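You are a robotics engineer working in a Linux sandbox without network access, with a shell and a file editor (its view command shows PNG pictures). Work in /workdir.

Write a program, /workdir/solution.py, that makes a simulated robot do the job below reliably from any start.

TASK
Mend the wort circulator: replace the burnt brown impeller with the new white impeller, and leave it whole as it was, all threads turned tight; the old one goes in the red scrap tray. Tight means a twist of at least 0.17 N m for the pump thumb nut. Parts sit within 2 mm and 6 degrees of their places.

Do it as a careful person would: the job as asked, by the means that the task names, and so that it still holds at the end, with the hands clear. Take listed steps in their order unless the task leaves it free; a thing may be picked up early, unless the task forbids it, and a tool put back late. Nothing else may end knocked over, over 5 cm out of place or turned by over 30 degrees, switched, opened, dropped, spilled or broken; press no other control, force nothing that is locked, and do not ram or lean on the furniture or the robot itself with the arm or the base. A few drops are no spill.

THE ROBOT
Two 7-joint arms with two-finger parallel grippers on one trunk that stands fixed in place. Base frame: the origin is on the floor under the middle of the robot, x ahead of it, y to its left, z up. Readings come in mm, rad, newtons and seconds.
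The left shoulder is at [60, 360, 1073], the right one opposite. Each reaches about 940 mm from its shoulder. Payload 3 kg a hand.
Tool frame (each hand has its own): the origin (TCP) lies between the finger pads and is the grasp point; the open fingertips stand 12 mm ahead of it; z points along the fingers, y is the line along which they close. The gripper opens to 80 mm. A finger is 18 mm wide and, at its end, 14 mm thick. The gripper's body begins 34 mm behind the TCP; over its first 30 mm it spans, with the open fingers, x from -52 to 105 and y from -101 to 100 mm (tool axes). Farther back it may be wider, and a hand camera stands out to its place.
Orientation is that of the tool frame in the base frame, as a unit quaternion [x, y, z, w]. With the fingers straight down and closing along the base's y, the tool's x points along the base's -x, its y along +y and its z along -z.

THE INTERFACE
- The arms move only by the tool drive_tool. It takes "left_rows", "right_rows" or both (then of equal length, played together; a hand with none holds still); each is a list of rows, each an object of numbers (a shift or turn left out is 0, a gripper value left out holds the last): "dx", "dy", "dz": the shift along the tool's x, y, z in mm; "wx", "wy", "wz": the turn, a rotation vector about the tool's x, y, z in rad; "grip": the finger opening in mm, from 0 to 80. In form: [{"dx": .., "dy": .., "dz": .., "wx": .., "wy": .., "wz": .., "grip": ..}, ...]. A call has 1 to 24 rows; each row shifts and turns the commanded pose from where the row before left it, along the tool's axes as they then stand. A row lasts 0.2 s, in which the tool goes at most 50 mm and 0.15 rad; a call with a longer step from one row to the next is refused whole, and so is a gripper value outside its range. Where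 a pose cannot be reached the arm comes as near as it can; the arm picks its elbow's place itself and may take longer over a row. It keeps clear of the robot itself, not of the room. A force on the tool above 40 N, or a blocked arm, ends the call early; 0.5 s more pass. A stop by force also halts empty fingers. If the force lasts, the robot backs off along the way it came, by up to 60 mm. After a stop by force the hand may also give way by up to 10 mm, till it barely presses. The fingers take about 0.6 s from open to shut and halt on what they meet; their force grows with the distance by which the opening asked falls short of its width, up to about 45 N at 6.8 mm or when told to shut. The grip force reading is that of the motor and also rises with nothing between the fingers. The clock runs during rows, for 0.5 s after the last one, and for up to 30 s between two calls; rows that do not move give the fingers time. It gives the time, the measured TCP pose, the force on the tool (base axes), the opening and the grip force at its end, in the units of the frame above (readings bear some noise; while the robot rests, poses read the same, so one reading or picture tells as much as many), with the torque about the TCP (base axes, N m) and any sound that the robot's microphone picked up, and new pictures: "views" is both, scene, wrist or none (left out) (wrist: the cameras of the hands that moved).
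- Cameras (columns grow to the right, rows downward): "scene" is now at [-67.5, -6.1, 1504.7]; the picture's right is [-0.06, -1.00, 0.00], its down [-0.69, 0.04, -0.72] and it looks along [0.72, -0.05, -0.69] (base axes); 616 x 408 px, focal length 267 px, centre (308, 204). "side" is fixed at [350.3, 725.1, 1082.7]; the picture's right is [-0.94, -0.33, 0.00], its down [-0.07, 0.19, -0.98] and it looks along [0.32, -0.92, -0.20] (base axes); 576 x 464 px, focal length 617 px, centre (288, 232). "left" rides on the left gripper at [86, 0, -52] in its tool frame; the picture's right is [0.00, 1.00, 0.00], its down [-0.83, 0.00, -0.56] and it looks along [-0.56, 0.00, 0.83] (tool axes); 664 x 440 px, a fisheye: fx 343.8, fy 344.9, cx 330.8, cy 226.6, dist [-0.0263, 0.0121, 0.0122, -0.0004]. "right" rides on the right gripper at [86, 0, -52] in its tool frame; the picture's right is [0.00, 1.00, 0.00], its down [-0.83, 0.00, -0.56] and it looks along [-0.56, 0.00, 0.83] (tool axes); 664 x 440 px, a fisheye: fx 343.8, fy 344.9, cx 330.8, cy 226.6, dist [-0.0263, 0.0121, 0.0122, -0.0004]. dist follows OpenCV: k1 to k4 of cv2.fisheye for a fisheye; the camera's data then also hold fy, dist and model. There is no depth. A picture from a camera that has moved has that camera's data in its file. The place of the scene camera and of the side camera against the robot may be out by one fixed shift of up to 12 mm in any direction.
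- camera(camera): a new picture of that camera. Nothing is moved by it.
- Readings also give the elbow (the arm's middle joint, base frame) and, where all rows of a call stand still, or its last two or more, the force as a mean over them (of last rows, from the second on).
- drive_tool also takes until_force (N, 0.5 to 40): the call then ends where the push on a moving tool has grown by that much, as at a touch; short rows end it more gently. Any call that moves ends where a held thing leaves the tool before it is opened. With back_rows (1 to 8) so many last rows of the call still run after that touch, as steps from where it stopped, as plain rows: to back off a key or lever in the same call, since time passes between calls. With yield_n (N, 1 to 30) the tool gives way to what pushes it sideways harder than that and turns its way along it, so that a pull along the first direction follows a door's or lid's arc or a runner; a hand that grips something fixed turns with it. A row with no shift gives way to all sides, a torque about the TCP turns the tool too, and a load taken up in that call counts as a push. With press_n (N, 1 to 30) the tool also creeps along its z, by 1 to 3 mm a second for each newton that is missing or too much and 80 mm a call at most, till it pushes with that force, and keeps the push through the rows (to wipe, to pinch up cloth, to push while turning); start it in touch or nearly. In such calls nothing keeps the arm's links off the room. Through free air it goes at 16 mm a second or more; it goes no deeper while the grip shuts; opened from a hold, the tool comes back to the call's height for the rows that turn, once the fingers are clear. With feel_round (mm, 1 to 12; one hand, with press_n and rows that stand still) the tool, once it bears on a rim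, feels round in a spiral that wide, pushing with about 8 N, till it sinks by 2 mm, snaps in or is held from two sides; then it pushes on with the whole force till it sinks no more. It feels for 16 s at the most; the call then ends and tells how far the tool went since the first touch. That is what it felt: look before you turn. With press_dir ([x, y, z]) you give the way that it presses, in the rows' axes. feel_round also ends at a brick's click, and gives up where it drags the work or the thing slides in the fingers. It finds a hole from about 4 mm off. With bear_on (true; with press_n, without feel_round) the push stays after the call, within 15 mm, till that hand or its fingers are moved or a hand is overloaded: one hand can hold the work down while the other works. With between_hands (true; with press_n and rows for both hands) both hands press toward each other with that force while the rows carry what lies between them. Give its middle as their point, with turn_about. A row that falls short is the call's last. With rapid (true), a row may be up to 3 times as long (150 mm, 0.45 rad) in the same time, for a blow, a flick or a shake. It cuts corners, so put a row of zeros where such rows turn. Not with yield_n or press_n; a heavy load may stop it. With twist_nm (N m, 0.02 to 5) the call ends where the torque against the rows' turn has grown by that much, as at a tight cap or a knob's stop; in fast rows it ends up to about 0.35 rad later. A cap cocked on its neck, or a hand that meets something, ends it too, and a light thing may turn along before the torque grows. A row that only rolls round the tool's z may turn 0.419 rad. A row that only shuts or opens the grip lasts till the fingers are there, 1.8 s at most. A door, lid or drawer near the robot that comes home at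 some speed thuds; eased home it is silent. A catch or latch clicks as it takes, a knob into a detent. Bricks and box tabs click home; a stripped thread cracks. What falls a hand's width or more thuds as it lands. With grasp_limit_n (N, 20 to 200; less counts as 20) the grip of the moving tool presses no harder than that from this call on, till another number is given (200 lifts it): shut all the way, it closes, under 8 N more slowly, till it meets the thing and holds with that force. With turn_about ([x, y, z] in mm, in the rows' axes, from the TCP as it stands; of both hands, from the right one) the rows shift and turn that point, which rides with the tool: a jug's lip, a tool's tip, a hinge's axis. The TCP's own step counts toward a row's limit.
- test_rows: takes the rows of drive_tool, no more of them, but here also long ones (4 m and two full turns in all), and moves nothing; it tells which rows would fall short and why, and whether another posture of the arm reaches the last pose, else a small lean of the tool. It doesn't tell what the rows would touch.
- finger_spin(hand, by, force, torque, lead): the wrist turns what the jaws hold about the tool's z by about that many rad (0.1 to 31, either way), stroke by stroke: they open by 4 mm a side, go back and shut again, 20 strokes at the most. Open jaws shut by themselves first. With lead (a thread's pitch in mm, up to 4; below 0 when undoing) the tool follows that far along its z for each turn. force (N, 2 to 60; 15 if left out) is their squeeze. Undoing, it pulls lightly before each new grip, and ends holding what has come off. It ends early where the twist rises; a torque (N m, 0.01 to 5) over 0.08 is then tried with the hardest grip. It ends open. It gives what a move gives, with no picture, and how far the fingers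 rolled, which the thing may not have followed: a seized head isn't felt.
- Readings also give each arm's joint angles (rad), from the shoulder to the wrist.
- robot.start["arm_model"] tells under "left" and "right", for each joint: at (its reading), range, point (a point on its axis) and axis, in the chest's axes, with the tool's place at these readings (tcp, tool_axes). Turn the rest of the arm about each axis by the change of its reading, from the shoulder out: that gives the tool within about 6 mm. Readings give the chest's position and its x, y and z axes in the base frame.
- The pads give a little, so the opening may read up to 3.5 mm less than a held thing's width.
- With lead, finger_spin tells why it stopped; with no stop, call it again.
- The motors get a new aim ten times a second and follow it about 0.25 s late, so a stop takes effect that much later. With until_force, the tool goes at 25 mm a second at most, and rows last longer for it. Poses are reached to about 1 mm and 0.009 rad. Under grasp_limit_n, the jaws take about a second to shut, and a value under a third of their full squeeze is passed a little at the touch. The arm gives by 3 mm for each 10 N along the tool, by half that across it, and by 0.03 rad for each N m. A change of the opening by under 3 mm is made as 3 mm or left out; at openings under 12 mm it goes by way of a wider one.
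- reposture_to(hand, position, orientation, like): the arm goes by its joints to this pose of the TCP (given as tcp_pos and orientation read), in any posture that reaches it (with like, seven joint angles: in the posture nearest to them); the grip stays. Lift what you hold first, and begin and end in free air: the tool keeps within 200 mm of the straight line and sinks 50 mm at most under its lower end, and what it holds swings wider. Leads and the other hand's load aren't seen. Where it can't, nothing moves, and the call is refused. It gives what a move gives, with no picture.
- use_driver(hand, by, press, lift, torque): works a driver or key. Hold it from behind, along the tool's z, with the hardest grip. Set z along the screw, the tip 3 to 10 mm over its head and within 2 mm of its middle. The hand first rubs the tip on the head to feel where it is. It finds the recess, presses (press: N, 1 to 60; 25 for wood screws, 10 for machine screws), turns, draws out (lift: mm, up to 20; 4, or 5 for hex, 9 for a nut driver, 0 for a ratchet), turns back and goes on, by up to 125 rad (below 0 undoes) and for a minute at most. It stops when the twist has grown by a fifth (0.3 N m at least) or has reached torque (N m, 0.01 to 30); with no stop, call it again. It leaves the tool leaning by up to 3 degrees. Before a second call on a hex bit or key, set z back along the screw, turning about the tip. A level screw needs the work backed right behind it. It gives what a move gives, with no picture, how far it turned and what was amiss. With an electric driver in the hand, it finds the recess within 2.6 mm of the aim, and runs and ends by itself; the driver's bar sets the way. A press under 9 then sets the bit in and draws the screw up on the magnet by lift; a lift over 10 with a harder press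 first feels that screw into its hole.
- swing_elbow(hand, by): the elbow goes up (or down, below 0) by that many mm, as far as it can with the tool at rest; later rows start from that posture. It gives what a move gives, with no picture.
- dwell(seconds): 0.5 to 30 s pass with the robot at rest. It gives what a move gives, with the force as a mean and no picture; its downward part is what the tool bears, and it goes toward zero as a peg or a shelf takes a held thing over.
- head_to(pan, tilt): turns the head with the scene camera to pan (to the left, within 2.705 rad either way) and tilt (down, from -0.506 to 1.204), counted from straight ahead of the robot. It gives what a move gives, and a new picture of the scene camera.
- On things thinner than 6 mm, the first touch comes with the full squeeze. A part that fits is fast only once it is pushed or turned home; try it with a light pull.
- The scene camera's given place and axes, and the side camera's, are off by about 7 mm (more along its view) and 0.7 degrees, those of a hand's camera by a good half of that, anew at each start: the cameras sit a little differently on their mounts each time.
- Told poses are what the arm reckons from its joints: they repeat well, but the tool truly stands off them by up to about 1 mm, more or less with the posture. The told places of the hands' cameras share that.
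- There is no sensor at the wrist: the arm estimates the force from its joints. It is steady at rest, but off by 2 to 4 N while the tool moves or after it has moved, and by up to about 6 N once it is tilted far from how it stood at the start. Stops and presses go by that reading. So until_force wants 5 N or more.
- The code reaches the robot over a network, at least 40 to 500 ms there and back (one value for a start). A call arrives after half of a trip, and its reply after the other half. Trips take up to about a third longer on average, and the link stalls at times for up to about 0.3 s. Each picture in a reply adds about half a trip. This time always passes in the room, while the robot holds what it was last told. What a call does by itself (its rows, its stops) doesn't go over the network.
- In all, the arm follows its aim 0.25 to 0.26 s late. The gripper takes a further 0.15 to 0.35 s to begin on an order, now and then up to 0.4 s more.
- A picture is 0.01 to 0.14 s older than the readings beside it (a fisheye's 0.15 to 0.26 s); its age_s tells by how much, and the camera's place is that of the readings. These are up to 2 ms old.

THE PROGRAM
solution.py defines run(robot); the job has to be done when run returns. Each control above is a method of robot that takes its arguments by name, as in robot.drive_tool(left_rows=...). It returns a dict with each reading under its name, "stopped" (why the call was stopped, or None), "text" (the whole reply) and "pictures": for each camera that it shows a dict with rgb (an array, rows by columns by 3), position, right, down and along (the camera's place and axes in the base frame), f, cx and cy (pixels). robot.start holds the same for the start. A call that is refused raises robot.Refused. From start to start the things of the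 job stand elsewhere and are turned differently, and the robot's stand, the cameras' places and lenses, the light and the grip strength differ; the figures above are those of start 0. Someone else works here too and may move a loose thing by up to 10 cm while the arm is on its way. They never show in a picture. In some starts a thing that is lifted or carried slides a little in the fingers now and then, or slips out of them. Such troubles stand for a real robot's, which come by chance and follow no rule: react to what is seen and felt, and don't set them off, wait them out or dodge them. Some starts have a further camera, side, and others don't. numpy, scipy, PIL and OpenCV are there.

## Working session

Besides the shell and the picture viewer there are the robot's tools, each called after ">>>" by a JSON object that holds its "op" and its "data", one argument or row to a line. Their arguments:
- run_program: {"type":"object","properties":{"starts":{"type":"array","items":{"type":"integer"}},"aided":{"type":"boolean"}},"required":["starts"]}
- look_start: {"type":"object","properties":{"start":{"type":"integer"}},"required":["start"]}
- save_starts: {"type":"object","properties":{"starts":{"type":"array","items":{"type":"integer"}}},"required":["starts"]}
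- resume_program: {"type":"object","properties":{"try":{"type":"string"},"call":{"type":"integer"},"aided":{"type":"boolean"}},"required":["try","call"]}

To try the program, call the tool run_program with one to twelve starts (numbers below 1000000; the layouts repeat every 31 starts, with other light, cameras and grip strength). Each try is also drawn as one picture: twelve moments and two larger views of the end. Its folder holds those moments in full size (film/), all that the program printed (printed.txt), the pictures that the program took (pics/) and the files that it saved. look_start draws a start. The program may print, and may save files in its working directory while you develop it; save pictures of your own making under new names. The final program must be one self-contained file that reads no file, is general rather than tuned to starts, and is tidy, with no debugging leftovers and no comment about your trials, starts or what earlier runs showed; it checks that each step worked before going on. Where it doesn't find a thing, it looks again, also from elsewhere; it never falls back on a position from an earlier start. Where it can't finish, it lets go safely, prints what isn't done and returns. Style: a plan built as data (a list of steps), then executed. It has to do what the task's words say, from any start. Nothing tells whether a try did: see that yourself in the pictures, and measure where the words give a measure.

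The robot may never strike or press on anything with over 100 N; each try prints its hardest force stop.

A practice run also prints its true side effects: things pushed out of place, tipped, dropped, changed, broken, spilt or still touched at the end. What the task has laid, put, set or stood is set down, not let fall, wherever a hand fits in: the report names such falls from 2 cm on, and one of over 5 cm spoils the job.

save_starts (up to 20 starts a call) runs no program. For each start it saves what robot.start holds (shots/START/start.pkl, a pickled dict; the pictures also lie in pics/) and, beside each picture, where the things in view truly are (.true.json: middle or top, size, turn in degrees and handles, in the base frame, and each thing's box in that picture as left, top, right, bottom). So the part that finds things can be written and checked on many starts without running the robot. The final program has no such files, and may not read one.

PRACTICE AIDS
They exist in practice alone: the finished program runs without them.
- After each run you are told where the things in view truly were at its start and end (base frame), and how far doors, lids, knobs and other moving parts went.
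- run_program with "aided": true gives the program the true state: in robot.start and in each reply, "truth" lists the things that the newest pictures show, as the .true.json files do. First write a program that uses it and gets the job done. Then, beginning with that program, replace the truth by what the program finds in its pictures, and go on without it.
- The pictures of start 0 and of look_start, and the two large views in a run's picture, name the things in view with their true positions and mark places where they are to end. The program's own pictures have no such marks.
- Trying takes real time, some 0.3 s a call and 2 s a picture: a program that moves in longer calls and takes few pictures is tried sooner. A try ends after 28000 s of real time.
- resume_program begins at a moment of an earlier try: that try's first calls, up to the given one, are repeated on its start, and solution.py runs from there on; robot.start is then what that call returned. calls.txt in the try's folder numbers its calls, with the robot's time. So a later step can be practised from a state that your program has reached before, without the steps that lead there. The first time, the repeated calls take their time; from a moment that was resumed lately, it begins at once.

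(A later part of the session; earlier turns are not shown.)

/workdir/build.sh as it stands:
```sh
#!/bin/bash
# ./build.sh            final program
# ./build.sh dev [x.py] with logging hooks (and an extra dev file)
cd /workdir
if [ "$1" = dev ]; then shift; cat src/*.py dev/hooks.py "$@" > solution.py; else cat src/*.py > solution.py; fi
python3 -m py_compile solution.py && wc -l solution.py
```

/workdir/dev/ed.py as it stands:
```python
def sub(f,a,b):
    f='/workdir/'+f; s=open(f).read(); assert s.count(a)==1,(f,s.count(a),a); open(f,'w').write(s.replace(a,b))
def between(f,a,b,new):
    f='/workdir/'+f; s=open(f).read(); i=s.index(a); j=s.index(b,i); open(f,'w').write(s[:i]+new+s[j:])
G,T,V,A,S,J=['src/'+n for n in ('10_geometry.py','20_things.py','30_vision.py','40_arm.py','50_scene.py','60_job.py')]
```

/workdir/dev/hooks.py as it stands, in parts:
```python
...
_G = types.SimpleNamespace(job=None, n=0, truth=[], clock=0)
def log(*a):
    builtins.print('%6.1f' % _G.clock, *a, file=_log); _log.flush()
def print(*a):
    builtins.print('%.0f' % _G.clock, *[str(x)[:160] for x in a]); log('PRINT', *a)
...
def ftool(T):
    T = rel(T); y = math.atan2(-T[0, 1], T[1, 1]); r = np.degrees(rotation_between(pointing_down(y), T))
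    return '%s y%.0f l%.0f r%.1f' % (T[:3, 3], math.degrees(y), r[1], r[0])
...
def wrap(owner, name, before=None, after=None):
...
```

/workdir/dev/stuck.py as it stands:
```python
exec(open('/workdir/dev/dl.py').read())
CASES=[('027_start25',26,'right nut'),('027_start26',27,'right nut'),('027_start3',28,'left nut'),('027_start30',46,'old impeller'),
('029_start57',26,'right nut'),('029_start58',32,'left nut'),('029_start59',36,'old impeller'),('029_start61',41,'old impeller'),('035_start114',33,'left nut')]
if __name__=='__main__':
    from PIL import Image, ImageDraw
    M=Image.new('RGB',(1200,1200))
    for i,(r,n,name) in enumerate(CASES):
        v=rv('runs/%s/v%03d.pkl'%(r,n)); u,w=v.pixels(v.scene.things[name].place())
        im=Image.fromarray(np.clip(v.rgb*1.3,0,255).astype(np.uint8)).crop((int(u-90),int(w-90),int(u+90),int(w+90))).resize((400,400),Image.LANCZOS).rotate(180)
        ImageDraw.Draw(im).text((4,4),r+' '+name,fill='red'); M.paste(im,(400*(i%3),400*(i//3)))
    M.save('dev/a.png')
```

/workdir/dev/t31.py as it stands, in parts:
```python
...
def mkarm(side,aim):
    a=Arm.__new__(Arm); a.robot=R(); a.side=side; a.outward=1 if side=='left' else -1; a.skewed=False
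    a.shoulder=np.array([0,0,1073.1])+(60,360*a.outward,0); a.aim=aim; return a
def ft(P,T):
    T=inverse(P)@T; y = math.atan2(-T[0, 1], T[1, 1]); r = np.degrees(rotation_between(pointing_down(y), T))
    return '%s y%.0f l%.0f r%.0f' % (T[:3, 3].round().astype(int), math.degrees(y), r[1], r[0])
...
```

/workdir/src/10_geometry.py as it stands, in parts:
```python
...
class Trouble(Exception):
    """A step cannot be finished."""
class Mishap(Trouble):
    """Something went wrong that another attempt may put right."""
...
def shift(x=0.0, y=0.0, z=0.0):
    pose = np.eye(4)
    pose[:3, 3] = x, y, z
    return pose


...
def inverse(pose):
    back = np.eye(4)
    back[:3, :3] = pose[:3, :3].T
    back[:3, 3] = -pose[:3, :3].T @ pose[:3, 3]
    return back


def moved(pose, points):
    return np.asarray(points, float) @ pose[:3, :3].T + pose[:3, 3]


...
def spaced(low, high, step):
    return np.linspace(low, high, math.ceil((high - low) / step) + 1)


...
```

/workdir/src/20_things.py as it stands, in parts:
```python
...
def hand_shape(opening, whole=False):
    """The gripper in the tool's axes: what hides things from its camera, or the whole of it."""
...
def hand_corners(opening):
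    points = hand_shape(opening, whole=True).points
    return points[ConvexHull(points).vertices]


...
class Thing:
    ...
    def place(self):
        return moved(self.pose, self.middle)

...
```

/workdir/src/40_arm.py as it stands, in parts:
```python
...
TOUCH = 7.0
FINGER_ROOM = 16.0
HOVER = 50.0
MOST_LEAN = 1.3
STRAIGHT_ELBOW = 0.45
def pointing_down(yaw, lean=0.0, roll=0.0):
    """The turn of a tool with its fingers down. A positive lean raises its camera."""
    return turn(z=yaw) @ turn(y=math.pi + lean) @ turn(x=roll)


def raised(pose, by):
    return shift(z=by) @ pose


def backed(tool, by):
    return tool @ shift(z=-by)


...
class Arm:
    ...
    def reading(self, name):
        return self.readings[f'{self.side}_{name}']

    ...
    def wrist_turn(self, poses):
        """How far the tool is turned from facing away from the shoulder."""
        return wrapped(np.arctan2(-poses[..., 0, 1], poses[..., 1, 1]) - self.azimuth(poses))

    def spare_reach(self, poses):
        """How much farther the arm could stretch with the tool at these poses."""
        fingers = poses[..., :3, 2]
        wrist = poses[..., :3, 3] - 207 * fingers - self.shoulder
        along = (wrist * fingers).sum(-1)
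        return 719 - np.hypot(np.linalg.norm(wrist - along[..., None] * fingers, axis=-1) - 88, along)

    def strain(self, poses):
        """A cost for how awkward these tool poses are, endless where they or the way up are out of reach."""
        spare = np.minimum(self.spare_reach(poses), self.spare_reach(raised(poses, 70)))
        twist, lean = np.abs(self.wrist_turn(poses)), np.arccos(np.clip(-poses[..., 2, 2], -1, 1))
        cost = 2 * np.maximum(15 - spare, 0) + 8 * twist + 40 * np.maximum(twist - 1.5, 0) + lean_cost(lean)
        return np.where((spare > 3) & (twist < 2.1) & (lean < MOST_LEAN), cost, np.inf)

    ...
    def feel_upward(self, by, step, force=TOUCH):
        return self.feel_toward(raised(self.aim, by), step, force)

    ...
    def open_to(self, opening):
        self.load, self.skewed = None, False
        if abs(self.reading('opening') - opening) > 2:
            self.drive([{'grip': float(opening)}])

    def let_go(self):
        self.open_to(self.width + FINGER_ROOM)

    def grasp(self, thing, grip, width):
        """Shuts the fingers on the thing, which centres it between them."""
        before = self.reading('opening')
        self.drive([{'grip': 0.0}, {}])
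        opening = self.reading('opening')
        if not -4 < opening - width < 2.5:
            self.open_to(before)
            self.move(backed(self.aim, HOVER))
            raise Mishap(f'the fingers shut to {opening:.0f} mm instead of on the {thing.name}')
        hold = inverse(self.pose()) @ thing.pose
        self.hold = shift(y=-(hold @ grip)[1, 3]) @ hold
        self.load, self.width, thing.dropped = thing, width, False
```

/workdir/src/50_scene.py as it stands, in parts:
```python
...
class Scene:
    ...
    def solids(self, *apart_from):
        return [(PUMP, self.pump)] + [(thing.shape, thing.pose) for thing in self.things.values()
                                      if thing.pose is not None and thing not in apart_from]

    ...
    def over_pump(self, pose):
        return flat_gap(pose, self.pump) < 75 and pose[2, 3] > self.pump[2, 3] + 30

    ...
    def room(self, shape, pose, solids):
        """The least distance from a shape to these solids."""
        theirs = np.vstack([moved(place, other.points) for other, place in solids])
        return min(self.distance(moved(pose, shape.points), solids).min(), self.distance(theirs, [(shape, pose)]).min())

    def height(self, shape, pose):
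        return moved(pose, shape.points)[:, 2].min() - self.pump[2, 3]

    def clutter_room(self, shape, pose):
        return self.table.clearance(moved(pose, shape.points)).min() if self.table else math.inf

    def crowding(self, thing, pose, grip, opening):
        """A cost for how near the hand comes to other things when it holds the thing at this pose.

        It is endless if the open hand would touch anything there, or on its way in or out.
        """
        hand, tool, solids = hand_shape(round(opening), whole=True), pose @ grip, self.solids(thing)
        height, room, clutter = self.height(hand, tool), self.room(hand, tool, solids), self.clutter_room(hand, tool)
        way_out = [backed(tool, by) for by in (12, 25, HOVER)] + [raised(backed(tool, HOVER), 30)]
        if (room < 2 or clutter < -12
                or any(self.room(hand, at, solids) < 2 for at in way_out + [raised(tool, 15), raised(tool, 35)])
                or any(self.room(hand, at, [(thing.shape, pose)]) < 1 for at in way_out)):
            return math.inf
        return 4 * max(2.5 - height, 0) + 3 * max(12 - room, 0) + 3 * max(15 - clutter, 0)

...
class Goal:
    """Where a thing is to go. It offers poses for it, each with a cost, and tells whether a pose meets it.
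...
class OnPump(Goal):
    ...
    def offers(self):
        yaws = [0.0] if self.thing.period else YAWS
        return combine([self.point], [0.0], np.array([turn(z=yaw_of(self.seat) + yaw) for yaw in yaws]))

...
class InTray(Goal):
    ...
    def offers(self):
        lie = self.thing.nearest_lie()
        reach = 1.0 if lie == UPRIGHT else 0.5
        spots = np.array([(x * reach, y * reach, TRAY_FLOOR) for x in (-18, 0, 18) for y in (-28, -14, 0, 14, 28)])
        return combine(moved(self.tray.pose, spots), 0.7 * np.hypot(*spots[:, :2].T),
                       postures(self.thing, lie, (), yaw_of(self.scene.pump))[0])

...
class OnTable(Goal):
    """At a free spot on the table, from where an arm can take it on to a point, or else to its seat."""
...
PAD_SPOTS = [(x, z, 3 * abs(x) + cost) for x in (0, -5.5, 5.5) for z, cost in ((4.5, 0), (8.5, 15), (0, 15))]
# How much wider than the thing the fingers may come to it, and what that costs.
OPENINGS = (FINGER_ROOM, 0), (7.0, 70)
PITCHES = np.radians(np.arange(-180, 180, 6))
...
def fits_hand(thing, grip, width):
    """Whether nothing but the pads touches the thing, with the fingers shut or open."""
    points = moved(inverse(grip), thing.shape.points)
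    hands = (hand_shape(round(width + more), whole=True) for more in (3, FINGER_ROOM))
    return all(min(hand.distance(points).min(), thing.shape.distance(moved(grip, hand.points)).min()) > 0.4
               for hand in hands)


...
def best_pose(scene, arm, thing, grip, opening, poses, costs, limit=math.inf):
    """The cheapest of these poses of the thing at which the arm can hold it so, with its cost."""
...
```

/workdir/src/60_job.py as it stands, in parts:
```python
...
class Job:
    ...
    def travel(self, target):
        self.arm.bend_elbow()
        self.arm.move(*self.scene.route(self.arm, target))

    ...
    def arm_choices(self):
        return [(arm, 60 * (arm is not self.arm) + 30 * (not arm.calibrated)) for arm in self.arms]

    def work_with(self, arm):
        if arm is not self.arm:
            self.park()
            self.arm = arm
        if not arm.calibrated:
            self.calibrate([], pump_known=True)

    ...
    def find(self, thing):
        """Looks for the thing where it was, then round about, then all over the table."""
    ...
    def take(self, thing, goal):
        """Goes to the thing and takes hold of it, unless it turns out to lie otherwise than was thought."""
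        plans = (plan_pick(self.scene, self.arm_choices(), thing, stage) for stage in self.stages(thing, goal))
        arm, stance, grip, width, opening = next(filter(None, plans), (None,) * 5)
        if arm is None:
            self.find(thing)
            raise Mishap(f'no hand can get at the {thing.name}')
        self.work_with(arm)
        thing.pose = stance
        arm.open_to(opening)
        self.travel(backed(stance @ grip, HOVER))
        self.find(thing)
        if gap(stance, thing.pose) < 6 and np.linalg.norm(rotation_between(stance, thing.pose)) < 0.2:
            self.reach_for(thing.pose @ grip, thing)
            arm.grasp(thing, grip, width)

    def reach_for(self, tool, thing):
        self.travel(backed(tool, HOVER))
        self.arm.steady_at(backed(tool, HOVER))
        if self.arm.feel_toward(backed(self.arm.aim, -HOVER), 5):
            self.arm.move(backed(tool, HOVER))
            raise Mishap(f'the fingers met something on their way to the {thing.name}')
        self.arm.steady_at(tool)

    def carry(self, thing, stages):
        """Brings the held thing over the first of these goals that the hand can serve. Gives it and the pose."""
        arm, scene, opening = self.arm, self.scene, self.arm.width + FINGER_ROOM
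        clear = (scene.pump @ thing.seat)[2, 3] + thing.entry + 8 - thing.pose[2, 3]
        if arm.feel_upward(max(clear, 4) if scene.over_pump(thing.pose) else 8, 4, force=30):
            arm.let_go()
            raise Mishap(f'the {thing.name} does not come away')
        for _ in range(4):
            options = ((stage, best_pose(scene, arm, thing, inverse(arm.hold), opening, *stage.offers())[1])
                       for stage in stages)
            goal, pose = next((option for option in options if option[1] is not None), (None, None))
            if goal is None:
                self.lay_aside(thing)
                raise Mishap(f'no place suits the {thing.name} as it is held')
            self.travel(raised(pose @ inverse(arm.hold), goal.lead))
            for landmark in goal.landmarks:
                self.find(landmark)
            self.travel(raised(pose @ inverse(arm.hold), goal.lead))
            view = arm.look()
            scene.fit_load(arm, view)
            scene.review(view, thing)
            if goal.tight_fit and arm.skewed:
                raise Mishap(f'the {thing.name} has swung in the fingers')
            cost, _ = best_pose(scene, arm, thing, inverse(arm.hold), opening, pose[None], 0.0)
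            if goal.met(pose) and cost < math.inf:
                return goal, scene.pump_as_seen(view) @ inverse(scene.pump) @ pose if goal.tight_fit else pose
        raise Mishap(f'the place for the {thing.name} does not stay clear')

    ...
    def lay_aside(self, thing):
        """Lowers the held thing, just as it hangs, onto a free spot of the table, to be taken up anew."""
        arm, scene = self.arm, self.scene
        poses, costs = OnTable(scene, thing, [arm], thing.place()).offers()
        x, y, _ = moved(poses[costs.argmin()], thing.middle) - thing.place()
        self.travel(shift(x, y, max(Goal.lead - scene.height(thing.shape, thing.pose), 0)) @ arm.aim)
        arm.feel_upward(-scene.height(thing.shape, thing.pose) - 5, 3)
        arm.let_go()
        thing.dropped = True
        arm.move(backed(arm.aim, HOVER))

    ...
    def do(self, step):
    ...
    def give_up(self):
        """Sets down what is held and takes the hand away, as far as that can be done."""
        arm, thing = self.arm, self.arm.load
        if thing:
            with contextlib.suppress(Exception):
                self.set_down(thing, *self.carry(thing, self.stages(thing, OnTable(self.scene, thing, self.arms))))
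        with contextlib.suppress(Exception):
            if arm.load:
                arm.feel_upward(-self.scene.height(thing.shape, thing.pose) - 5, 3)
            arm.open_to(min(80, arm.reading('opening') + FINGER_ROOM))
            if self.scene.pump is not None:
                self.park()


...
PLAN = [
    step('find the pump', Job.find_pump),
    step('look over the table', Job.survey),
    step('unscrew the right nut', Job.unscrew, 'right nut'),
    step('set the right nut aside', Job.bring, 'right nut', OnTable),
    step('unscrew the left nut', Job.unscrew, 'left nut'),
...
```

```bash
cd /workdir && cat > dev/t33.py <<'EOF'
exec(open('/workdir/dev/t31.py').read().split("def one(")[0])
def one(c):
    r,n,name=c; v=rv('runs/%s/v%03d.pkl'%(r,n)); sc=v.scene; T=sc.things[name]; arms=[mkarm(s,v.tool) for s in ('right','left')]
    pts=moved(T.pose,T.shape.points); mid=(pts.min(0)+pts.max(0))/2; P=sc.pump; out=[]; t0=time.time(); solids=sc.solids(T)
    for yaw in np.radians(np.arange(0,360,7.5)):
      for lean in np.radians(np.arange(-42,61,6)):
        Rm=pointing_down(yaw,lean); loc=(pts-mid)@Rm[:3,:3]; lo,hi=loc[:,1].min(),loc[:,1].max(); op=hi-lo+6; hand=hand_shape(round(op),whole=True)
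        for dx in (0,-6,6):
          for dz in (-6,-9):
            tool=shift(*mid)@Rm@shift(dx,(lo+hi)/2,dz)
            h=moved(tool,hand_corners(round(op)))[:,2].min()-P[2,3]
            tool=raised(tool,max(1.5-h,0)); m=moved(inverse(tool),mid)
            if abs(m[0])>7.5 or m[2]>11: continue
            rm=min(sc.room(hand,tool,solids),sc.room(hand,backed(tool,25),solids))
            if rm<0: continue
            out.append((round(float(sc.clutter_room(hand,tool))),round(float(rm),1),ft(P,tool),[ (round(float(a.spare_reach(tool))),round(float(a.wrist_turn(tool)),1)) for a in arms],min(float(a.strain(tool)) for a in arms)<np.inf))
    out.sort(key=lambda o:(not o[-1],-min(o[0],0)-3*o[1]))
    return '%s %s %s: %d pinches %.0fs pump %s\n'%(r,name,moved(inverse(P),mid).round(),len(out),time.time()-t0,P[:2,3].round())+''.join('     %s\n'%(o,) for o in out[:4])
if __name__=='__main__':
    with Pool(2) as p: print(''.join(p.map(one,[CASES[i] for i in (0,1,2,4,5)],1)))
EOF
python3 dev/t33.py
```

```text
027_start25 right nut [ 67. -62.   8.]: 522 pinches 17s pump [745.  -0.]
     (-91, 6.7, '[ 67 -69  16] y-90 l48 r-0', [(19, -1.9), (-166, -1.1)], True)
     (-97, 7.8, '[ 68 -68  16] y-82 l42 r-0', [(3, -1.8), (-168, -0.9)], True)
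     (-92, 6.0, '[ 67 -67  18] y-90 l54 r-0', [(18, -1.9), (-178, -1.1)], True)
     (-92, 5.3, '[ 67 -66  18] y-90 l54 r-0', [(18, -1.9), (-177, -1.1)], True)
027_start26 right nut [ 55. -67.   8.]: 396 pinches 17s pump [695.  -0.]
     (-44, 12.3, '[ 58 -70  16] y128 l-30 r0', [(12, 1.8), (-122, 2.8)], True)
     (-42, 11.5, '[ 55 -67  19] y-52 l36 r-0', [(5, -1.3), (-140, -0.4)], True)
     (-42, 11.2, '[ 55 -66  19] y128 l-30 r0', [(15, 1.8), (-117, 2.8)], True)
     (-47, 12.7, '[ 55 -67  19] y-60 l36 r-0', [(20, -1.4), (-133, -0.5)], True)
027_start3 left nut [ 27. 106.  12.]: 20 pinches 24s pump [745.   1.]
     (58, 1.9, '[ 25 108  20] y-68 l-18 r-0', [(-65, -1.8), (81, -0.8)], True)
     (50, 0.9, '[ 24 113  19] y-75 l-12 r-0', [(-67, -1.9), (69, -1.0)], True)
     (65, 0.9, '[ 24 108  20] y-60 l-24 r-0', [(-60, -1.6), (97, -0.7)], True)
     (60, 0.2, '[ 23 113  19] y-68 l-18 r-0', [(-67, -1.8), (84, -0.8)], True)
029_start57 right nut [ 45. -69.   8.]: 272 pinches 18s pump [696.  -1.]
     (-24, 3.7, '[ 44 -67  18] y127 l-24 r0', [(33, 1.8), (-87, 2.8)], True)
     (-28, 4.4, '[ 44 -74  18] y-98 l54 r-0', [(104, -2.1), (-109, -1.1)], True)
     (-30, 5.0, '[ 44 -68  19] y127 l-30 r0', [(24, 1.8), (-110, 2.8)], True)
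     (-28, 4.2, '[ 44 -73  16] y-98 l48 r-0', [(104, -2.1), (-97, -1.1)], True)
029_start58 left nut [-23.  83.   8.]: 23 pinches 20s pump [ 562. -421.]
     (102, 5.5, '[-23  85  19] y112 l42 r0', [(170, 1.1), (-46, 2.1)], True)
     (92, 3.9, '[-23  83  16] y105 l42 r0', [(156, 1.0), (-61, 2.0)], True)
     (93, 3.9, '[-23  85  19] y105 l42 r0', [(155, 1.0), (-60, 2.0)], True)
     (102, 3.9, '[-22  83  16] y112 l42 r0', [(171, 1.2), (-47, 2.1)], True)
```

```bash
cd /workdir && python3 - <<'EOF'
exec(open('/workdir/dev/ed.py').read())
s=open(S).read()
s+='''

def plan_pinch(scene, arms, thing):
    """The same where no proper grip has room: level fingers go round the whole thing, with no width to expect."""
    points = moved(thing.pose, thing.shape.points)
    middle = shift(*(points.min(0) + points.max(0)) / 2)
    best, limit = None, math.inf
    for lean, yaw in itertools.product(sorted(PITCHES[np.abs(PITCHES) < 1], key=abs), spaced(0, 2 * math.pi, 0.13)):
        facing = middle @ pointing_down(yaw, lean)
        sideways = moved(inverse(facing), points)[:, 1]
        width, opening = np.ptp(sideways), np.ptp(sideways) + LEAST_FINGER_ROOM
        for (x, z, cost), (arm, extra) in itertools.product(PAD_SPOTS, arms) if opening < 80 else ():
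            grip = inverse(thing.pose) @ facing @ shift(-x, sideways.min() + width / 2, -z)
            cost, pose = best_pose(scene, arm, thing, grip, opening, thing.pose[None], cost + extra, limit)
            if pose is not None and fits_hand(thing, grip, width):
                limit, best = cost, (arm, pose, grip, None, opening)
    return best
'''
open(S,'w').write(s)
sub(S,"OPENINGS = (FINGER_ROOM, 0), (7.0, 70)","OPENINGS = (FINGER_ROOM, 0), (LEAST_FINGER_ROOM, 70)")
sub(S,"way_out + [raised(tool, 15), raised(tool, 35)])","way_out + [raised(tool, by) for by in (15, 35, 60)])")
sub(A,"FINGER_ROOM = 16.0\n","FINGER_ROOM = 16.0\nLEAST_FINGER_ROOM = 7.0\n")
sub(A,"""        self.open_to(self.width + FINGER_ROOM)
""","""        self.open_to(min(max(self.width, self.reading('opening')) + FINGER_ROOM, 80))
""")
sub(A,'''"""Shuts the fingers on the thing, which centres it between them."""''','''"""Shuts the fingers on the thing, which centres it between them. With no width, any hold will do."""''')
sub(A,"if not -4 < opening - width < 2.5:","if not (-4 < opening - width < 2.5 if width else opening > 10):")
sub(A,"self.load, self.width, thing.dropped = thing, width, False","self.load, self.width, self.skewed, thing.dropped = thing, width or 10.0, not width, False")
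sub(J,"""        arm, stance, grip, width, opening = next(filter(None, plans), (None,) * 5)
        if arm is None:
            self.find(thing)
            raise Mishap(f'no hand can get at the {thing.name}')
        self.work_with(arm)
""","""        plan = next(filter(None, plans), None) or plan_pinch(self.scene, self.arm_choices(), thing)
        if plan is None:
            self.find(thing)
            raise Mishap(f'no hand can get at the {thing.name}')
        arm, stance, grip, width, opening = plan
        self.work_with(arm)
""")
sub(J,"""            arm.grasp(thing, grip, width)

    def reach_for""","""            arm.grasp(thing, grip, width)
            if arm.skewed:
                self.lift(thing)
                self.lay_aside(thing)

    def lift(self, thing):
        \"\"\"Draws the held thing gently off the table, or up until it is clear of the pump.\"\"\"
        clear = (self.scene.pump @ thing.seat)[2, 3] + thing.entry + 8 - thing.pose[2, 3]
        if self.arm.feel_upward(max(clear, 4) if self.scene.over_pump(thing.pose) else 8, 4, force=30):
            self.arm.let_go()
            raise Mishap(f'the {thing.name} does not come away')

    def reach_for""")
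between(J,"        clear = (scene.pump @ thing.seat)[2, 3] + thing.entry + 8 - thing.pose[2, 3]\n        if arm.feel","        for _ in range(4):","        self.lift(thing)\n")
between(J,"        poses, costs = OnTable(scene, thing, [arm], thing.place()).offers()","        arm.let_go()\n        thing.dropped = True",'''        hand, solids = hand_shape(80, whole=True), scene.solids(thing)
        low = raised(arm.aim, -min(scene.height(hand, arm.aim), scene.height(thing.shape, thing.pose)))
        poses, costs = OnTable(scene, thing, [arm], thing.place()).offers()
        for pose in poses[np.argsort(costs)]:
            tool = shift(*(moved(pose, thing.middle) - thing.place())[:2]) @ low
            if (arm.strain(tool) < math.inf and scene.room(hand, tool, solids) > 10
                    and scene.clutter_room(hand, tool) > 0):
                break
        else:
            raise Trouble(f'there is no room to put down the {thing.name}')
        self.travel(raised(tool, Goal.lead))
        arm.feel_upward(-Goal.lead - 10, 3)
''')
sub(J,"            arm.open_to(min(80, arm.reading('opening') + FINGER_ROOM))\n","            arm.let_go()\n")
EOF
cat > dev/t34.py <<'EOF'
exec(open('/workdir/dev/t31.py').read().split("def one(")[0])
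def one(c):
    r,n,name=c; v=rv('runs/%s/v%03d.pkl'%(r,n)); sc=v.scene; T=sc.things[name]; arms=[mkarm(s,v.tool) for s in ('right','left')]
    t0=time.time(); p=plan_pinch(sc,[(arms[0],0),(arms[1],90)],T)
    return '%s %s %s %.0fs'%(r,name,p and (p[0].side,ft(sc.pump,p[1]@p[2]),round(p[4])),time.time()-t0)
if __name__=='__main__':
    with Pool(2) as p: print('\n'.join(p.map(one,CASES,1)))
EOF
python3 dev/t34.py; sed -n '/    def take/,/    def go_to_nut/p' src/60_job.py
```

```text
027_start25 right nut None 2s
027_start26 right nut None 4s
027_start3 left nut None 8s
027_start30 old impeller ('left', '[18 80 29] y-95 l-30 r-0', 65) 12s
029_start57 right nut None 4s
029_start58 left nut None 4s
029_start59 old impeller None 4s
029_start61 old impeller ('right', '[  51 -106   34] y-15 l0 r-0', 66) 7s
035_start114 left nut ('right', '[-10  81  18] y-58 l-30 r0', 32) 13s
    def take(self, thing, goal):
        """Goes to the thing and takes hold of it, unless it turns out to lie otherwise than was thought."""
        plans = (plan_pick(self.scene, self.arm_choices(), thing, stage) for stage in self.stages(thing, goal))
        plan = next(filter(None, plans), None) or plan_pinch(self.scene, self.arm_choices(), thing)
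        if plan is None:
            self.find(thing)
            raise Mishap(f'no hand can get at the {thing.name}')
        arm, stance, grip, width, opening = plan
        self.work_with(arm)
        thing.pose = stance
        arm.open_to(opening)
        self.travel(backed(stance @ grip, HOVER))
        self.find(thing)
        if gap(stance, thing.pose) < 6 and np.linalg.norm(rotation_between(stance, thing.pose)) < 0.2:
            self.reach_for(thing.pose @ grip, thing)
            arm.grasp(thing, grip, width)
            if arm.skewed:
                self.lift(thing)
                self.lay_aside(thing)

    def lift(self, thing):
        """Draws the held thing gently off the table, or up until it is clear of the pump."""
        clear = (self.scene.pump @ thing.seat)[2, 3] + thing.entry + 8 - thing.pose[2, 3]
        if self.arm.feel_upward(max(clear, 4) if self.scene.over_pump(thing.pose) else 8, 4, force=30):
            self.arm.let_go()
            raise Mishap(f'the {thing.name} does not come away')

    def reach_for(self, tool, thing):
        self.travel(backed(tool, HOVER))
        self.arm.steady_at(backed(tool, HOVER))
        if self.arm.feel_toward(backed(self.arm.aim, -HOVER), 5):
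            self.arm.move(backed(tool, HOVER))
            raise Mishap(f'the fingers met something on their way to the {thing.name}')
        self.arm.steady_at(tool)

    def carry(self, thing, stages):
        """Brings the held thing over the first of these goals that the hand can serve. Gives it and the pose."""
        arm, scene, opening = self.arm, self.scene, self.arm.width + FINGER_ROOM
        self.lift(thing)
        for _ in range(4):
            options = ((stage, best_pose(scene, arm, thing, inverse(arm.hold), opening, *stage.offers())[1])
                       for stage in stages)
            goal, pose = next((option for option in options if option[1] is not None), (None, None))
            if goal is None:
                self.lay_aside(thing)
                raise Mishap(f'no place suits the {thing.name} as it is held')
            self.travel(raised(pose @ inverse(arm.hold), goal.lead))
            for landmark in goal.landmarks:
                self.find(landmark)
            self.travel(raised(pose @ inverse(arm.hold), goal.lead))
            view = arm.look()
            scene.fit_load(arm, view)
            scene.review(view, thing)
            if goal.tight_fit and arm.skewed:
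                raise Mishap(f'the {thing.name} has swung in the fingers')
            cost, _ = best_pose(scene, arm, thing, inverse(arm.hold), opening, pose[None], 0.0)
            if goal.met(pose) and cost < math.inf:
                return goal, scene.pump_as_seen(view) @ inverse(scene.pump) @ pose if goal.tight_fit else pose
        raise Mishap(f'the place for the {thing.name} does not stay clear')

    def set_down(self, thing, goal, pose):
        arm = self.arm
        above = raised(pose @ inverse(arm.hold), goal.lead)
        arm.move(above)
        arm.steady_at(above)

        def short():
            return thing.pose[2, 3] - pose[2, 3] > goal.slack + 1.5

        arm.feel_upward(-goal.lead - 7, 2.5)
        if short() and goal.tight_fit:
            arm.drive([{}, {}], press_n=10, feel_round=4, press_dir=[float(part) for part in -arm.aim[2, :3]])
        if short() and not arm.skewed:
            arm.skewed = True
            raise Mishap(f'the {thing.name} does not go down into its place')
        arm.let_go()
        thing.dropped = short() or thing.off_balance(thing.nearest_lie()) > 5
        thing.pose = raised(pose, np.clip(thing.pose[2, 3] - pose[2, 3], 0, goal.slack) if goal.tight_fit else 0)
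        arm.move(backed(arm.aim, HOVER))

    def lay_aside(self, thing):
        """Lowers the held thing, just as it hangs, onto a free spot of the table, to be taken up anew."""
        arm, scene = self.arm, self.scene
        hand, solids = hand_shape(80, whole=True), scene.solids(thing)
        low = raised(arm.aim, -min(scene.height(hand, arm.aim), scene.height(thing.shape, thing.pose)))
        poses, costs = OnTable(scene, thing, [arm], thing.place()).offers()
        for pose in poses[np.argsort(costs)]:
            tool = shift(*(moved(pose, thing.middle) - thing.place())[:2]) @ low
            if (arm.strain(tool) < math.inf and scene.room(hand, tool, solids) > 10
                    and scene.clutter_room(hand, tool) > 0):
                break
        else:
            raise Trouble(f'there is no room to put down the {thing.name}')
        self.travel(raised(tool, Goal.lead))
        arm.feel_upward(-Goal.lead - 10, 3)
        arm.let_go()
        thing.dropped = True
        arm.move(backed(arm.aim, HOVER))

    def go_to_nut(self, nut, way):
```

```bash
cd /workdir && cat > dev/t35.py <<'EOF'
exec(open('/workdir/dev/t31.py').read().split("def one(")[0])
import collections
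def one(c):
    r,n,name=c; v=rv('runs/%s/v%03d.pkl'%(r,n)); sc=v.scene; T=sc.things[name]; arms=[mkarm(s,v.tool) for s in ('right','left')]
    why=collections.Counter()
    def cr(thing,pose,grip,opening):
        hand, tool, solids = hand_shape(round(opening), whole=True), pose @ grip, sc.solids(thing)
        room=sc.room(hand,tool,solids)
        if room<1: why['room']+=1; return np.inf
        way=[backed(tool, by) for by in (12, 25, HOVER)] + [raised(backed(tool, HOVER), 30)]
        k=[]
        if room<2: k.append('room<2')
        if sc.clutter_room(hand,tool)<-12: k.append('clutter')
        if any(sc.room(hand,at,solids)<2 for at in way): k.append('way')
        for by in (15,35,60):
            if sc.room(hand,raised(tool,by),solids)<2: k.append('up%d'%by)
        if any(sc.room(hand,at,[(thing.shape,pose)])<1 for at in way): k.append('self')
        if not fits_hand(thing,grip,opening-7): k.append('fits')
        why[' '.join(k)]+=1; return np.inf
    sc.crowding=cr
    plan_pinch(sc,[(arms[0],0),(arms[1],90)],T)
    return '%s %s %s'%(r,name,dict(why))
if __name__=='__main__':
    with Pool(2) as p: print('\n'.join(p.map(one,[CASES[i] for i in (2,3,5,6,8)],1)))
EOF
python3 dev/t35.py
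```

```text
027_start3 left nut {'room': 1942, 'room<2': 1}
027_start30 old impeller {'room': 4452, '': 64, 'room<2': 16, 'up35': 15, 'room<2 up35': 3, 'up15 up35': 5, 'room<2 up15 up35': 3, 'room<2 way up15 up35 up60': 1, 'room<2 way': 2, 'up15 up35 up60': 2, 'room<2 up15 up35 up60': 1}
029_start58 left nut {'room': 879, 'way': 3, 'room<2 way': 2}
029_start59 old impeller {'room': 1213, 'up15': 1, 'room<2 way': 1, 'room<2 up15': 1, 'way': 1}
035_start114 left nut {'room': 5428, 'room<2': 5, '': 16, 'room<2 up15 up60': 2, 'up35': 2, 'room<2 up35': 3, 'room<2 way up35 up60': 5, 'up35 up60': 1, 'way up35 up60': 7}
```

```bash
cd /workdir && cat > dev/pinch.py <<'EOF'

# ======== DEV: after a drop, the first pick is a pinch ========
_pn = types.SimpleNamespace(done=False)
wrap(Job, 'do', before=lambda job, st: setattr(_pn, 'done', False))
_plan_pick = plan_pick
def plan_pick(scene, arms, thing, goal):
    if thing.dropped and not _pn.done and not scene.over_pump(thing.pose) and plan_pinch(scene, arms, thing): return None
    return _plan_pick(scene, arms, thing, goal)
wrap(Job, 'lay_aside', before=lambda job, thing: (setattr(_pn, 'done', True), print('PINCHED', thing.name, job.arm.reading('opening'))))
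wrap(None, 'plan_pinch', after=lambda r, sc, arms, thing: log(' pinch', thing.name, r and (r[0].side, ftool(r[1] @ r[2]), r[4]), '%.1fs' % _G.dt))
del PLAN[12:15]
EOF
./build.sh dev dev/drop.py dev/pinch.py
```

```text
1889 solution.py
```

>>> {"op": "run_program", "data": {
  "starts": [131,132,133,134,135,136,137,138],
  "aided": true
}}

```text
start 131: the program ran to its end; ended at 1069 s after 499 calls; force stops 0; side effects: none; picture: runs/036_start131/film.png
truly, at the start (base frame, mm): white impeller middle [592.0, 12.0, 773.0], turned -33.0 degrees; steel pump head middle [681.0, 0.0, 837.0], turned -90.0 degrees; pump thumb nut middle [695.0, 52.0, 825.0], turned -90.0 degrees; pump thumb nut middle [695.0, -52.0, 825.0], turned -90.0 degrees; red scrap tray top [696.0, 214.0, 749.0], turned -118.0 degrees; red scrap tray middle [696.0, 214.0, 760.0], turned -118.0 degrees; leaflet middle [929.0, -223.0, 878.0], turned -89.0 degrees; clamp carton middle [890.0, 300.0, 760.0], turned -96.0 degrees; washer carton middle [905.0, 215.0, 756.0], turned -82.0 degrees
truly, at the end (base frame, mm): white impeller middle [694.0, 0.0, 809.0], turned 45.0 degrees; steel pump head middle [682.0, 0.0, 837.0], turned -90.0 degrees; pump thumb nut middle [695.0, 52.0, 831.0], turned -135.0 degrees; pump thumb nut middle [695.0, -52.0, 831.0], turned 74.0 degrees; burnt brown impeller middle [688.0, 200.0, 777.0], turned -74.0 degrees; red scrap tray top [700.0, 218.0, 749.0], turned -117.0 degrees
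443 PINCHED left nut 15.7
618 PINCHED new impeller 52.1
799 PINCHED right nut 22.7
961 PINCHED left nut 16.0
1069 Done: the new impeller is in, the pump is whole and tight, and the old impeller is in the

start 132: the program ran to its end; ended at 884 s after 391 calls; force stops 0; side effects: none; picture: runs/036_start132/film.png
truly, at the start (base frame, mm): white impeller middle [764.0, -324.0, 773.0], turned -120.0 degrees; steel pump head middle [731.0, 0.0, 837.0], turned -90.0 degrees; pump thumb nut middle [745.0, 52.0, 825.0], turned -90.0 degrees; pump thumb nut middle [745.0, -52.0, 825.0], turned -90.0 degrees; red scrap tray top [744.0, 245.0, 749.0], turned -76.0 degrees; leaflet middle [958.0, -211.0, 878.0], turned -92.0 degrees; red scrap tray middle [744.0, 245.0, 760.0], turned -76.0 degrees
truly, at the end (base frame, mm): white impeller middle [745.0, 0.0, 809.0], turned -84.0 degrees; steel pump head middle [731.0, -1.0, 837.0], turned -90.0 degrees; pump thumb nut middle [745.0, 52.0, 831.0], turned 39.0 degrees; pump thumb nut middle [745.0, -52.0, 831.0], turned 82.0 degrees; burnt brown impeller middle [741.0, 246.0, 777.0], turned -39.0 degrees; red scrap tray top [744.0, 245.0, 749.0], turned -76.0 degrees
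552 PINCHED old impeller 51.2
661 PINCHED new impeller 51.4
781 PINCHED right nut 22.7
884 Done: the new impeller is in, the pump is whole and tight, and the old impeller is in the

start 133: the program ran to its end; ended at 1806 s after 757 calls; force stops 0; side effects: none; picture: runs/036_start133/film.png
truly, at the start (base frame, mm): white impeller middle [579.0, -50.0, 773.0], turned -157.0 degrees; steel pump head middle [681.0, 0.0, 837.0], turned -90.0 degrees; pump thumb nut middle [695.0, 52.0, 825.0], turned -90.0 degrees; pump thumb nut middle [695.0, -52.0, 825.0], turned -90.0 degrees; red scrap tray top [726.0, 163.0, 749.0], turned 168.0 degrees; leaflet middle [862.0, -242.0, 878.0], turned -91.0 degrees
truly, at the end (base frame, mm): white impeller middle [695.0, -1.0, 809.0], turned -50.0 degrees; steel pump head middle [681.0, 0.0, 837.0], turned -91.0 degrees; pump thumb nut middle [695.0, 52.0, 831.0], turned -147.0 degrees; pump thumb nut middle [695.0, -52.0, 831.0], turned -26.0 degrees; burnt brown impeller middle [736.0, 156.0, 772.0], turned 77.0 degrees; red scrap tray top [734.0, 161.0, 749.0], turned 171.0 degrees
719 PINCHED old impeller 55.5
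986 PINCHED new impeller 52.4
1298 PINCHED right nut 22.6
1642 PINCHED left nut 22.6
1805 Done: the new impeller is in, the pump is whole and tight, and the old impeller is in the

start 134: the program ran to its end; ended at 1012 s after 717 calls; force stops 0; side effects: none; picture: runs/036_start134/film.png
truly, at the start (base frame, mm): white impeller middle [656.0, -315.0, 773.0], turned 62.0 degrees; steel pump head middle [731.0, -100.0, 837.0], turned -90.0 degrees; pump thumb nut middle [745.0, -48.0, 825.0], turned -90.0 degrees; pump thumb nut middle [745.0, -152.0, 825.0], turned -90.0 degrees; red scrap tray top [814.0, 107.0, 749.0], turned -82.0 degrees; red scrap tray middle [814.0, 107.0, 760.0], turned -82.0 degrees
truly, at the end (base frame, mm): white impeller middle [745.0, -100.0, 809.0], turned 91.0 degrees; steel pump head middle [731.0, -100.0, 837.0], turned -90.0 degrees; pump thumb nut middle [745.0, -48.0, 831.0], turned 141.0 degrees; pump thumb nut middle [745.0, -152.0, 831.0], turned -169.0 degrees; burnt brown impeller middle [792.0, 85.0, 777.0], turned -76.0 degrees; red scrap tray top [814.0, 107.0, 749.0], turned -82.0 degrees
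692 PINCHED right nut 22.8
809 PINCHED left nut 22.4
1012 Done: the new impeller is in, the pump is whole and tight, and the old impeller is in the

start 135: the program ran to its end; ended at 626 s after 168 calls; force stops 0; side effects: none; picture: runs/036_start135/film.png
truly, at the start (base frame, mm): white impeller middle [621.0, -233.0, 773.0], turned -154.0 degrees; steel pump head middle [681.0, -100.0, 837.0], turned -90.0 degrees; pump thumb nut middle [695.0, -48.0, 825.0], turned -90.0 degrees; pump thumb nut middle [695.0, -152.0, 825.0], turned -90.0 degrees; red scrap tray top [627.0, 91.0, 749.0], turned -65.0 degrees; red scrap tray middle [627.0, 91.0, 760.0], turned -65.0 degrees; leaflet middle [878.0, -317.0, 878.0], turned -91.0 degrees; clamp carton middle [890.0, 200.0, 760.0], turned -96.0 degrees
truly, at the end (base frame, mm): white impeller middle [621.0, -233.0, 773.0], turned -154.0 degrees; steel pump head middle [693.0, -111.0, 856.0], turned -88.0 degrees; pump thumb nut middle [550.0, -61.0, 757.0], turned 21.0 degrees; pump thumb nut middle [688.0, -328.0, 753.0], turned -37.0 degrees; burnt brown impeller middle [695.0, -101.0, 809.0], turned -84.0 degrees; red scrap tray top [624.0, 97.0, 749.0], turned -62.0 degrees
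434 PINCHED left nut 23.2
626 Stopped: the head is nowhere to be seen. Not done: set the head aside; put the old impeller in the tray; fit the new impeller; put the head b

start 136: the program ran to its end; ended at 548 s after 176 calls; force stops 0; side effects: wp worn on the floor; wp worn was dropped, not set down; picture: runs/036_start136/film.png
truly, at the start (base frame, mm): white impeller middle [704.0, -321.0, 773.0], turned -152.0 degrees; steel pump head middle [731.0, 0.0, 837.0], turned -90.0 degrees; pump thumb nut middle [745.0, 52.0, 825.0], turned -90.0 degrees; pump thumb nut middle [745.0, -52.0, 825.0], turned -90.0 degrees; red scrap tray top [657.0, 260.0, 749.0], turned -96.0 degrees; red scrap tray middle [657.0, 260.0, 760.0], turned -96.0 degrees; leaflet middle [963.0, -224.0, 878.0], turned -90.0 degrees; clamp carton middle [940.0, 300.0, 760.0], turned -96.0 degrees
truly, at the end (base frame, mm): 
548 Stopped: the old impeller is nowhere to be seen. Not done: put the old impeller in the tray; fit the new impeller; put the head back; put the right n

start 137: the program ran to its end; ended at 560 s after 137 calls; force stops 0; side effects: none; picture: runs/036_start137/film.png
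truly, at the start (base frame, mm): white impeller middle [768.0, -247.0, 773.0], turned 116.0 degrees; steel pump head middle [731.0, 0.0, 837.0], turned -90.0 degrees; pump thumb nut middle [745.0, 52.0, 825.0], turned -90.0 degrees; pump thumb nut middle [745.0, -52.0, 825.0], turned -90.0 degrees; red scrap tray top [827.0, 157.0, 749.0], turned -87.0 degrees
truly, at the end (base frame, mm): white impeller middle [768.0, -247.0, 773.0], turned 116.0 degrees; steel pump head middle [742.0, -76.0, 821.0], turned -126.0 degrees; pump thumb nut middle [666.0, 130.0, 753.0], turned -3.0 degrees; pump thumb nut middle [688.0, -164.0, 753.0], turned -28.0 degrees; burnt brown impeller middle [745.0, 0.0, 809.0], turned -90.0 degrees; red scrap tray top [827.0, 157.0, 749.0], turned -87.0 degrees
560 Stopped: the head is nowhere to be seen. Not done: set the head aside; put the old impeller in the tray; fit the new impeller; put the head b

start 138: the program ran to its end; ended at 2096 s after 1443 calls; force stops 0; side effects: none; picture: runs/036_start138/film.png
truly, at the start (base frame, mm): white impeller middle [719.0, -413.0, 773.0], turned 19.0 degrees; steel pump head middle [681.0, -100.0, 837.0], turned -90.0 degrees; pump thumb nut middle [695.0, -48.0, 825.0], turned -90.0 degrees; pump thumb nut middle [695.0, -152.0, 825.0], turned -90.0 degrees; red scrap tray top [632.0, 68.0, 749.0], turned -63.0 degrees; red scrap tray middle [632.0, 68.0, 760.0], turned -63.0 degrees
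truly, at the end (base frame, mm): white impeller middle [695.0, -101.0, 809.0], turned 48.0 degrees; steel pump head middle [682.0, -100.0, 837.0], turned -90.0 degrees; pump thumb nut middle [695.0, -48.0, 831.0], turned 132.0 degrees; pump thumb nut middle [695.0, -152.0, 831.0], turned -138.0 degrees; burnt brown impeller middle [632.0, 68.0, 777.0], turned -82.0 degrees; red scrap tray top [632.0, 68.0, 749.0], turned -63.0 degrees
718 PINCHED head 15.0
960 PINCHED head 9.2
969 PINCHED head 9.2
987 put the head back: no place suits the head as it is held
1365 PINCHED right nut 23.1
1516 PINCHED left nut 22.4
1971 PINCHED left nut 15.6
1981 put the left nut on its stud: no place suits the left nut as it is held
2096 Done: the new impeller is in, the pump is whole and tight, and the old impeller is in the
```

```bash
cd /workdir && ls && cat build.sh && wc -l src/*.py && ls runs | tail -20
```

```text
__pycache__
build.sh
dev
pics
runs
shots
solution.py
src
start0
#!/bin/bash
# ./build.sh            final program
# ./build.sh dev [x.py] with logging hooks (and an extra dev file)
cd /workdir
if [ "$1" = dev ]; then shift; cat src/*.py dev/hooks.py "$@" > solution.py; else cat src/*.py > solution.py; fi
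python3 -m py_compile solution.py && wc -l solution.py
  231 src/10_geometry.py
  167 src/20_things.py
  344 src/30_vision.py
  200 src/40_arm.py
  438 src/50_scene.py
  378 src/60_job.py
 1758 total
034_start120
034_start121
034_start122
034_start123
035_start114
035_start124
035_start125
035_start126
035_start127
035_start128
035_start129
035_start130
036_start131
036_start132
036_start133
036_start134
036_start135
036_start136
036_start137
036_start138
```

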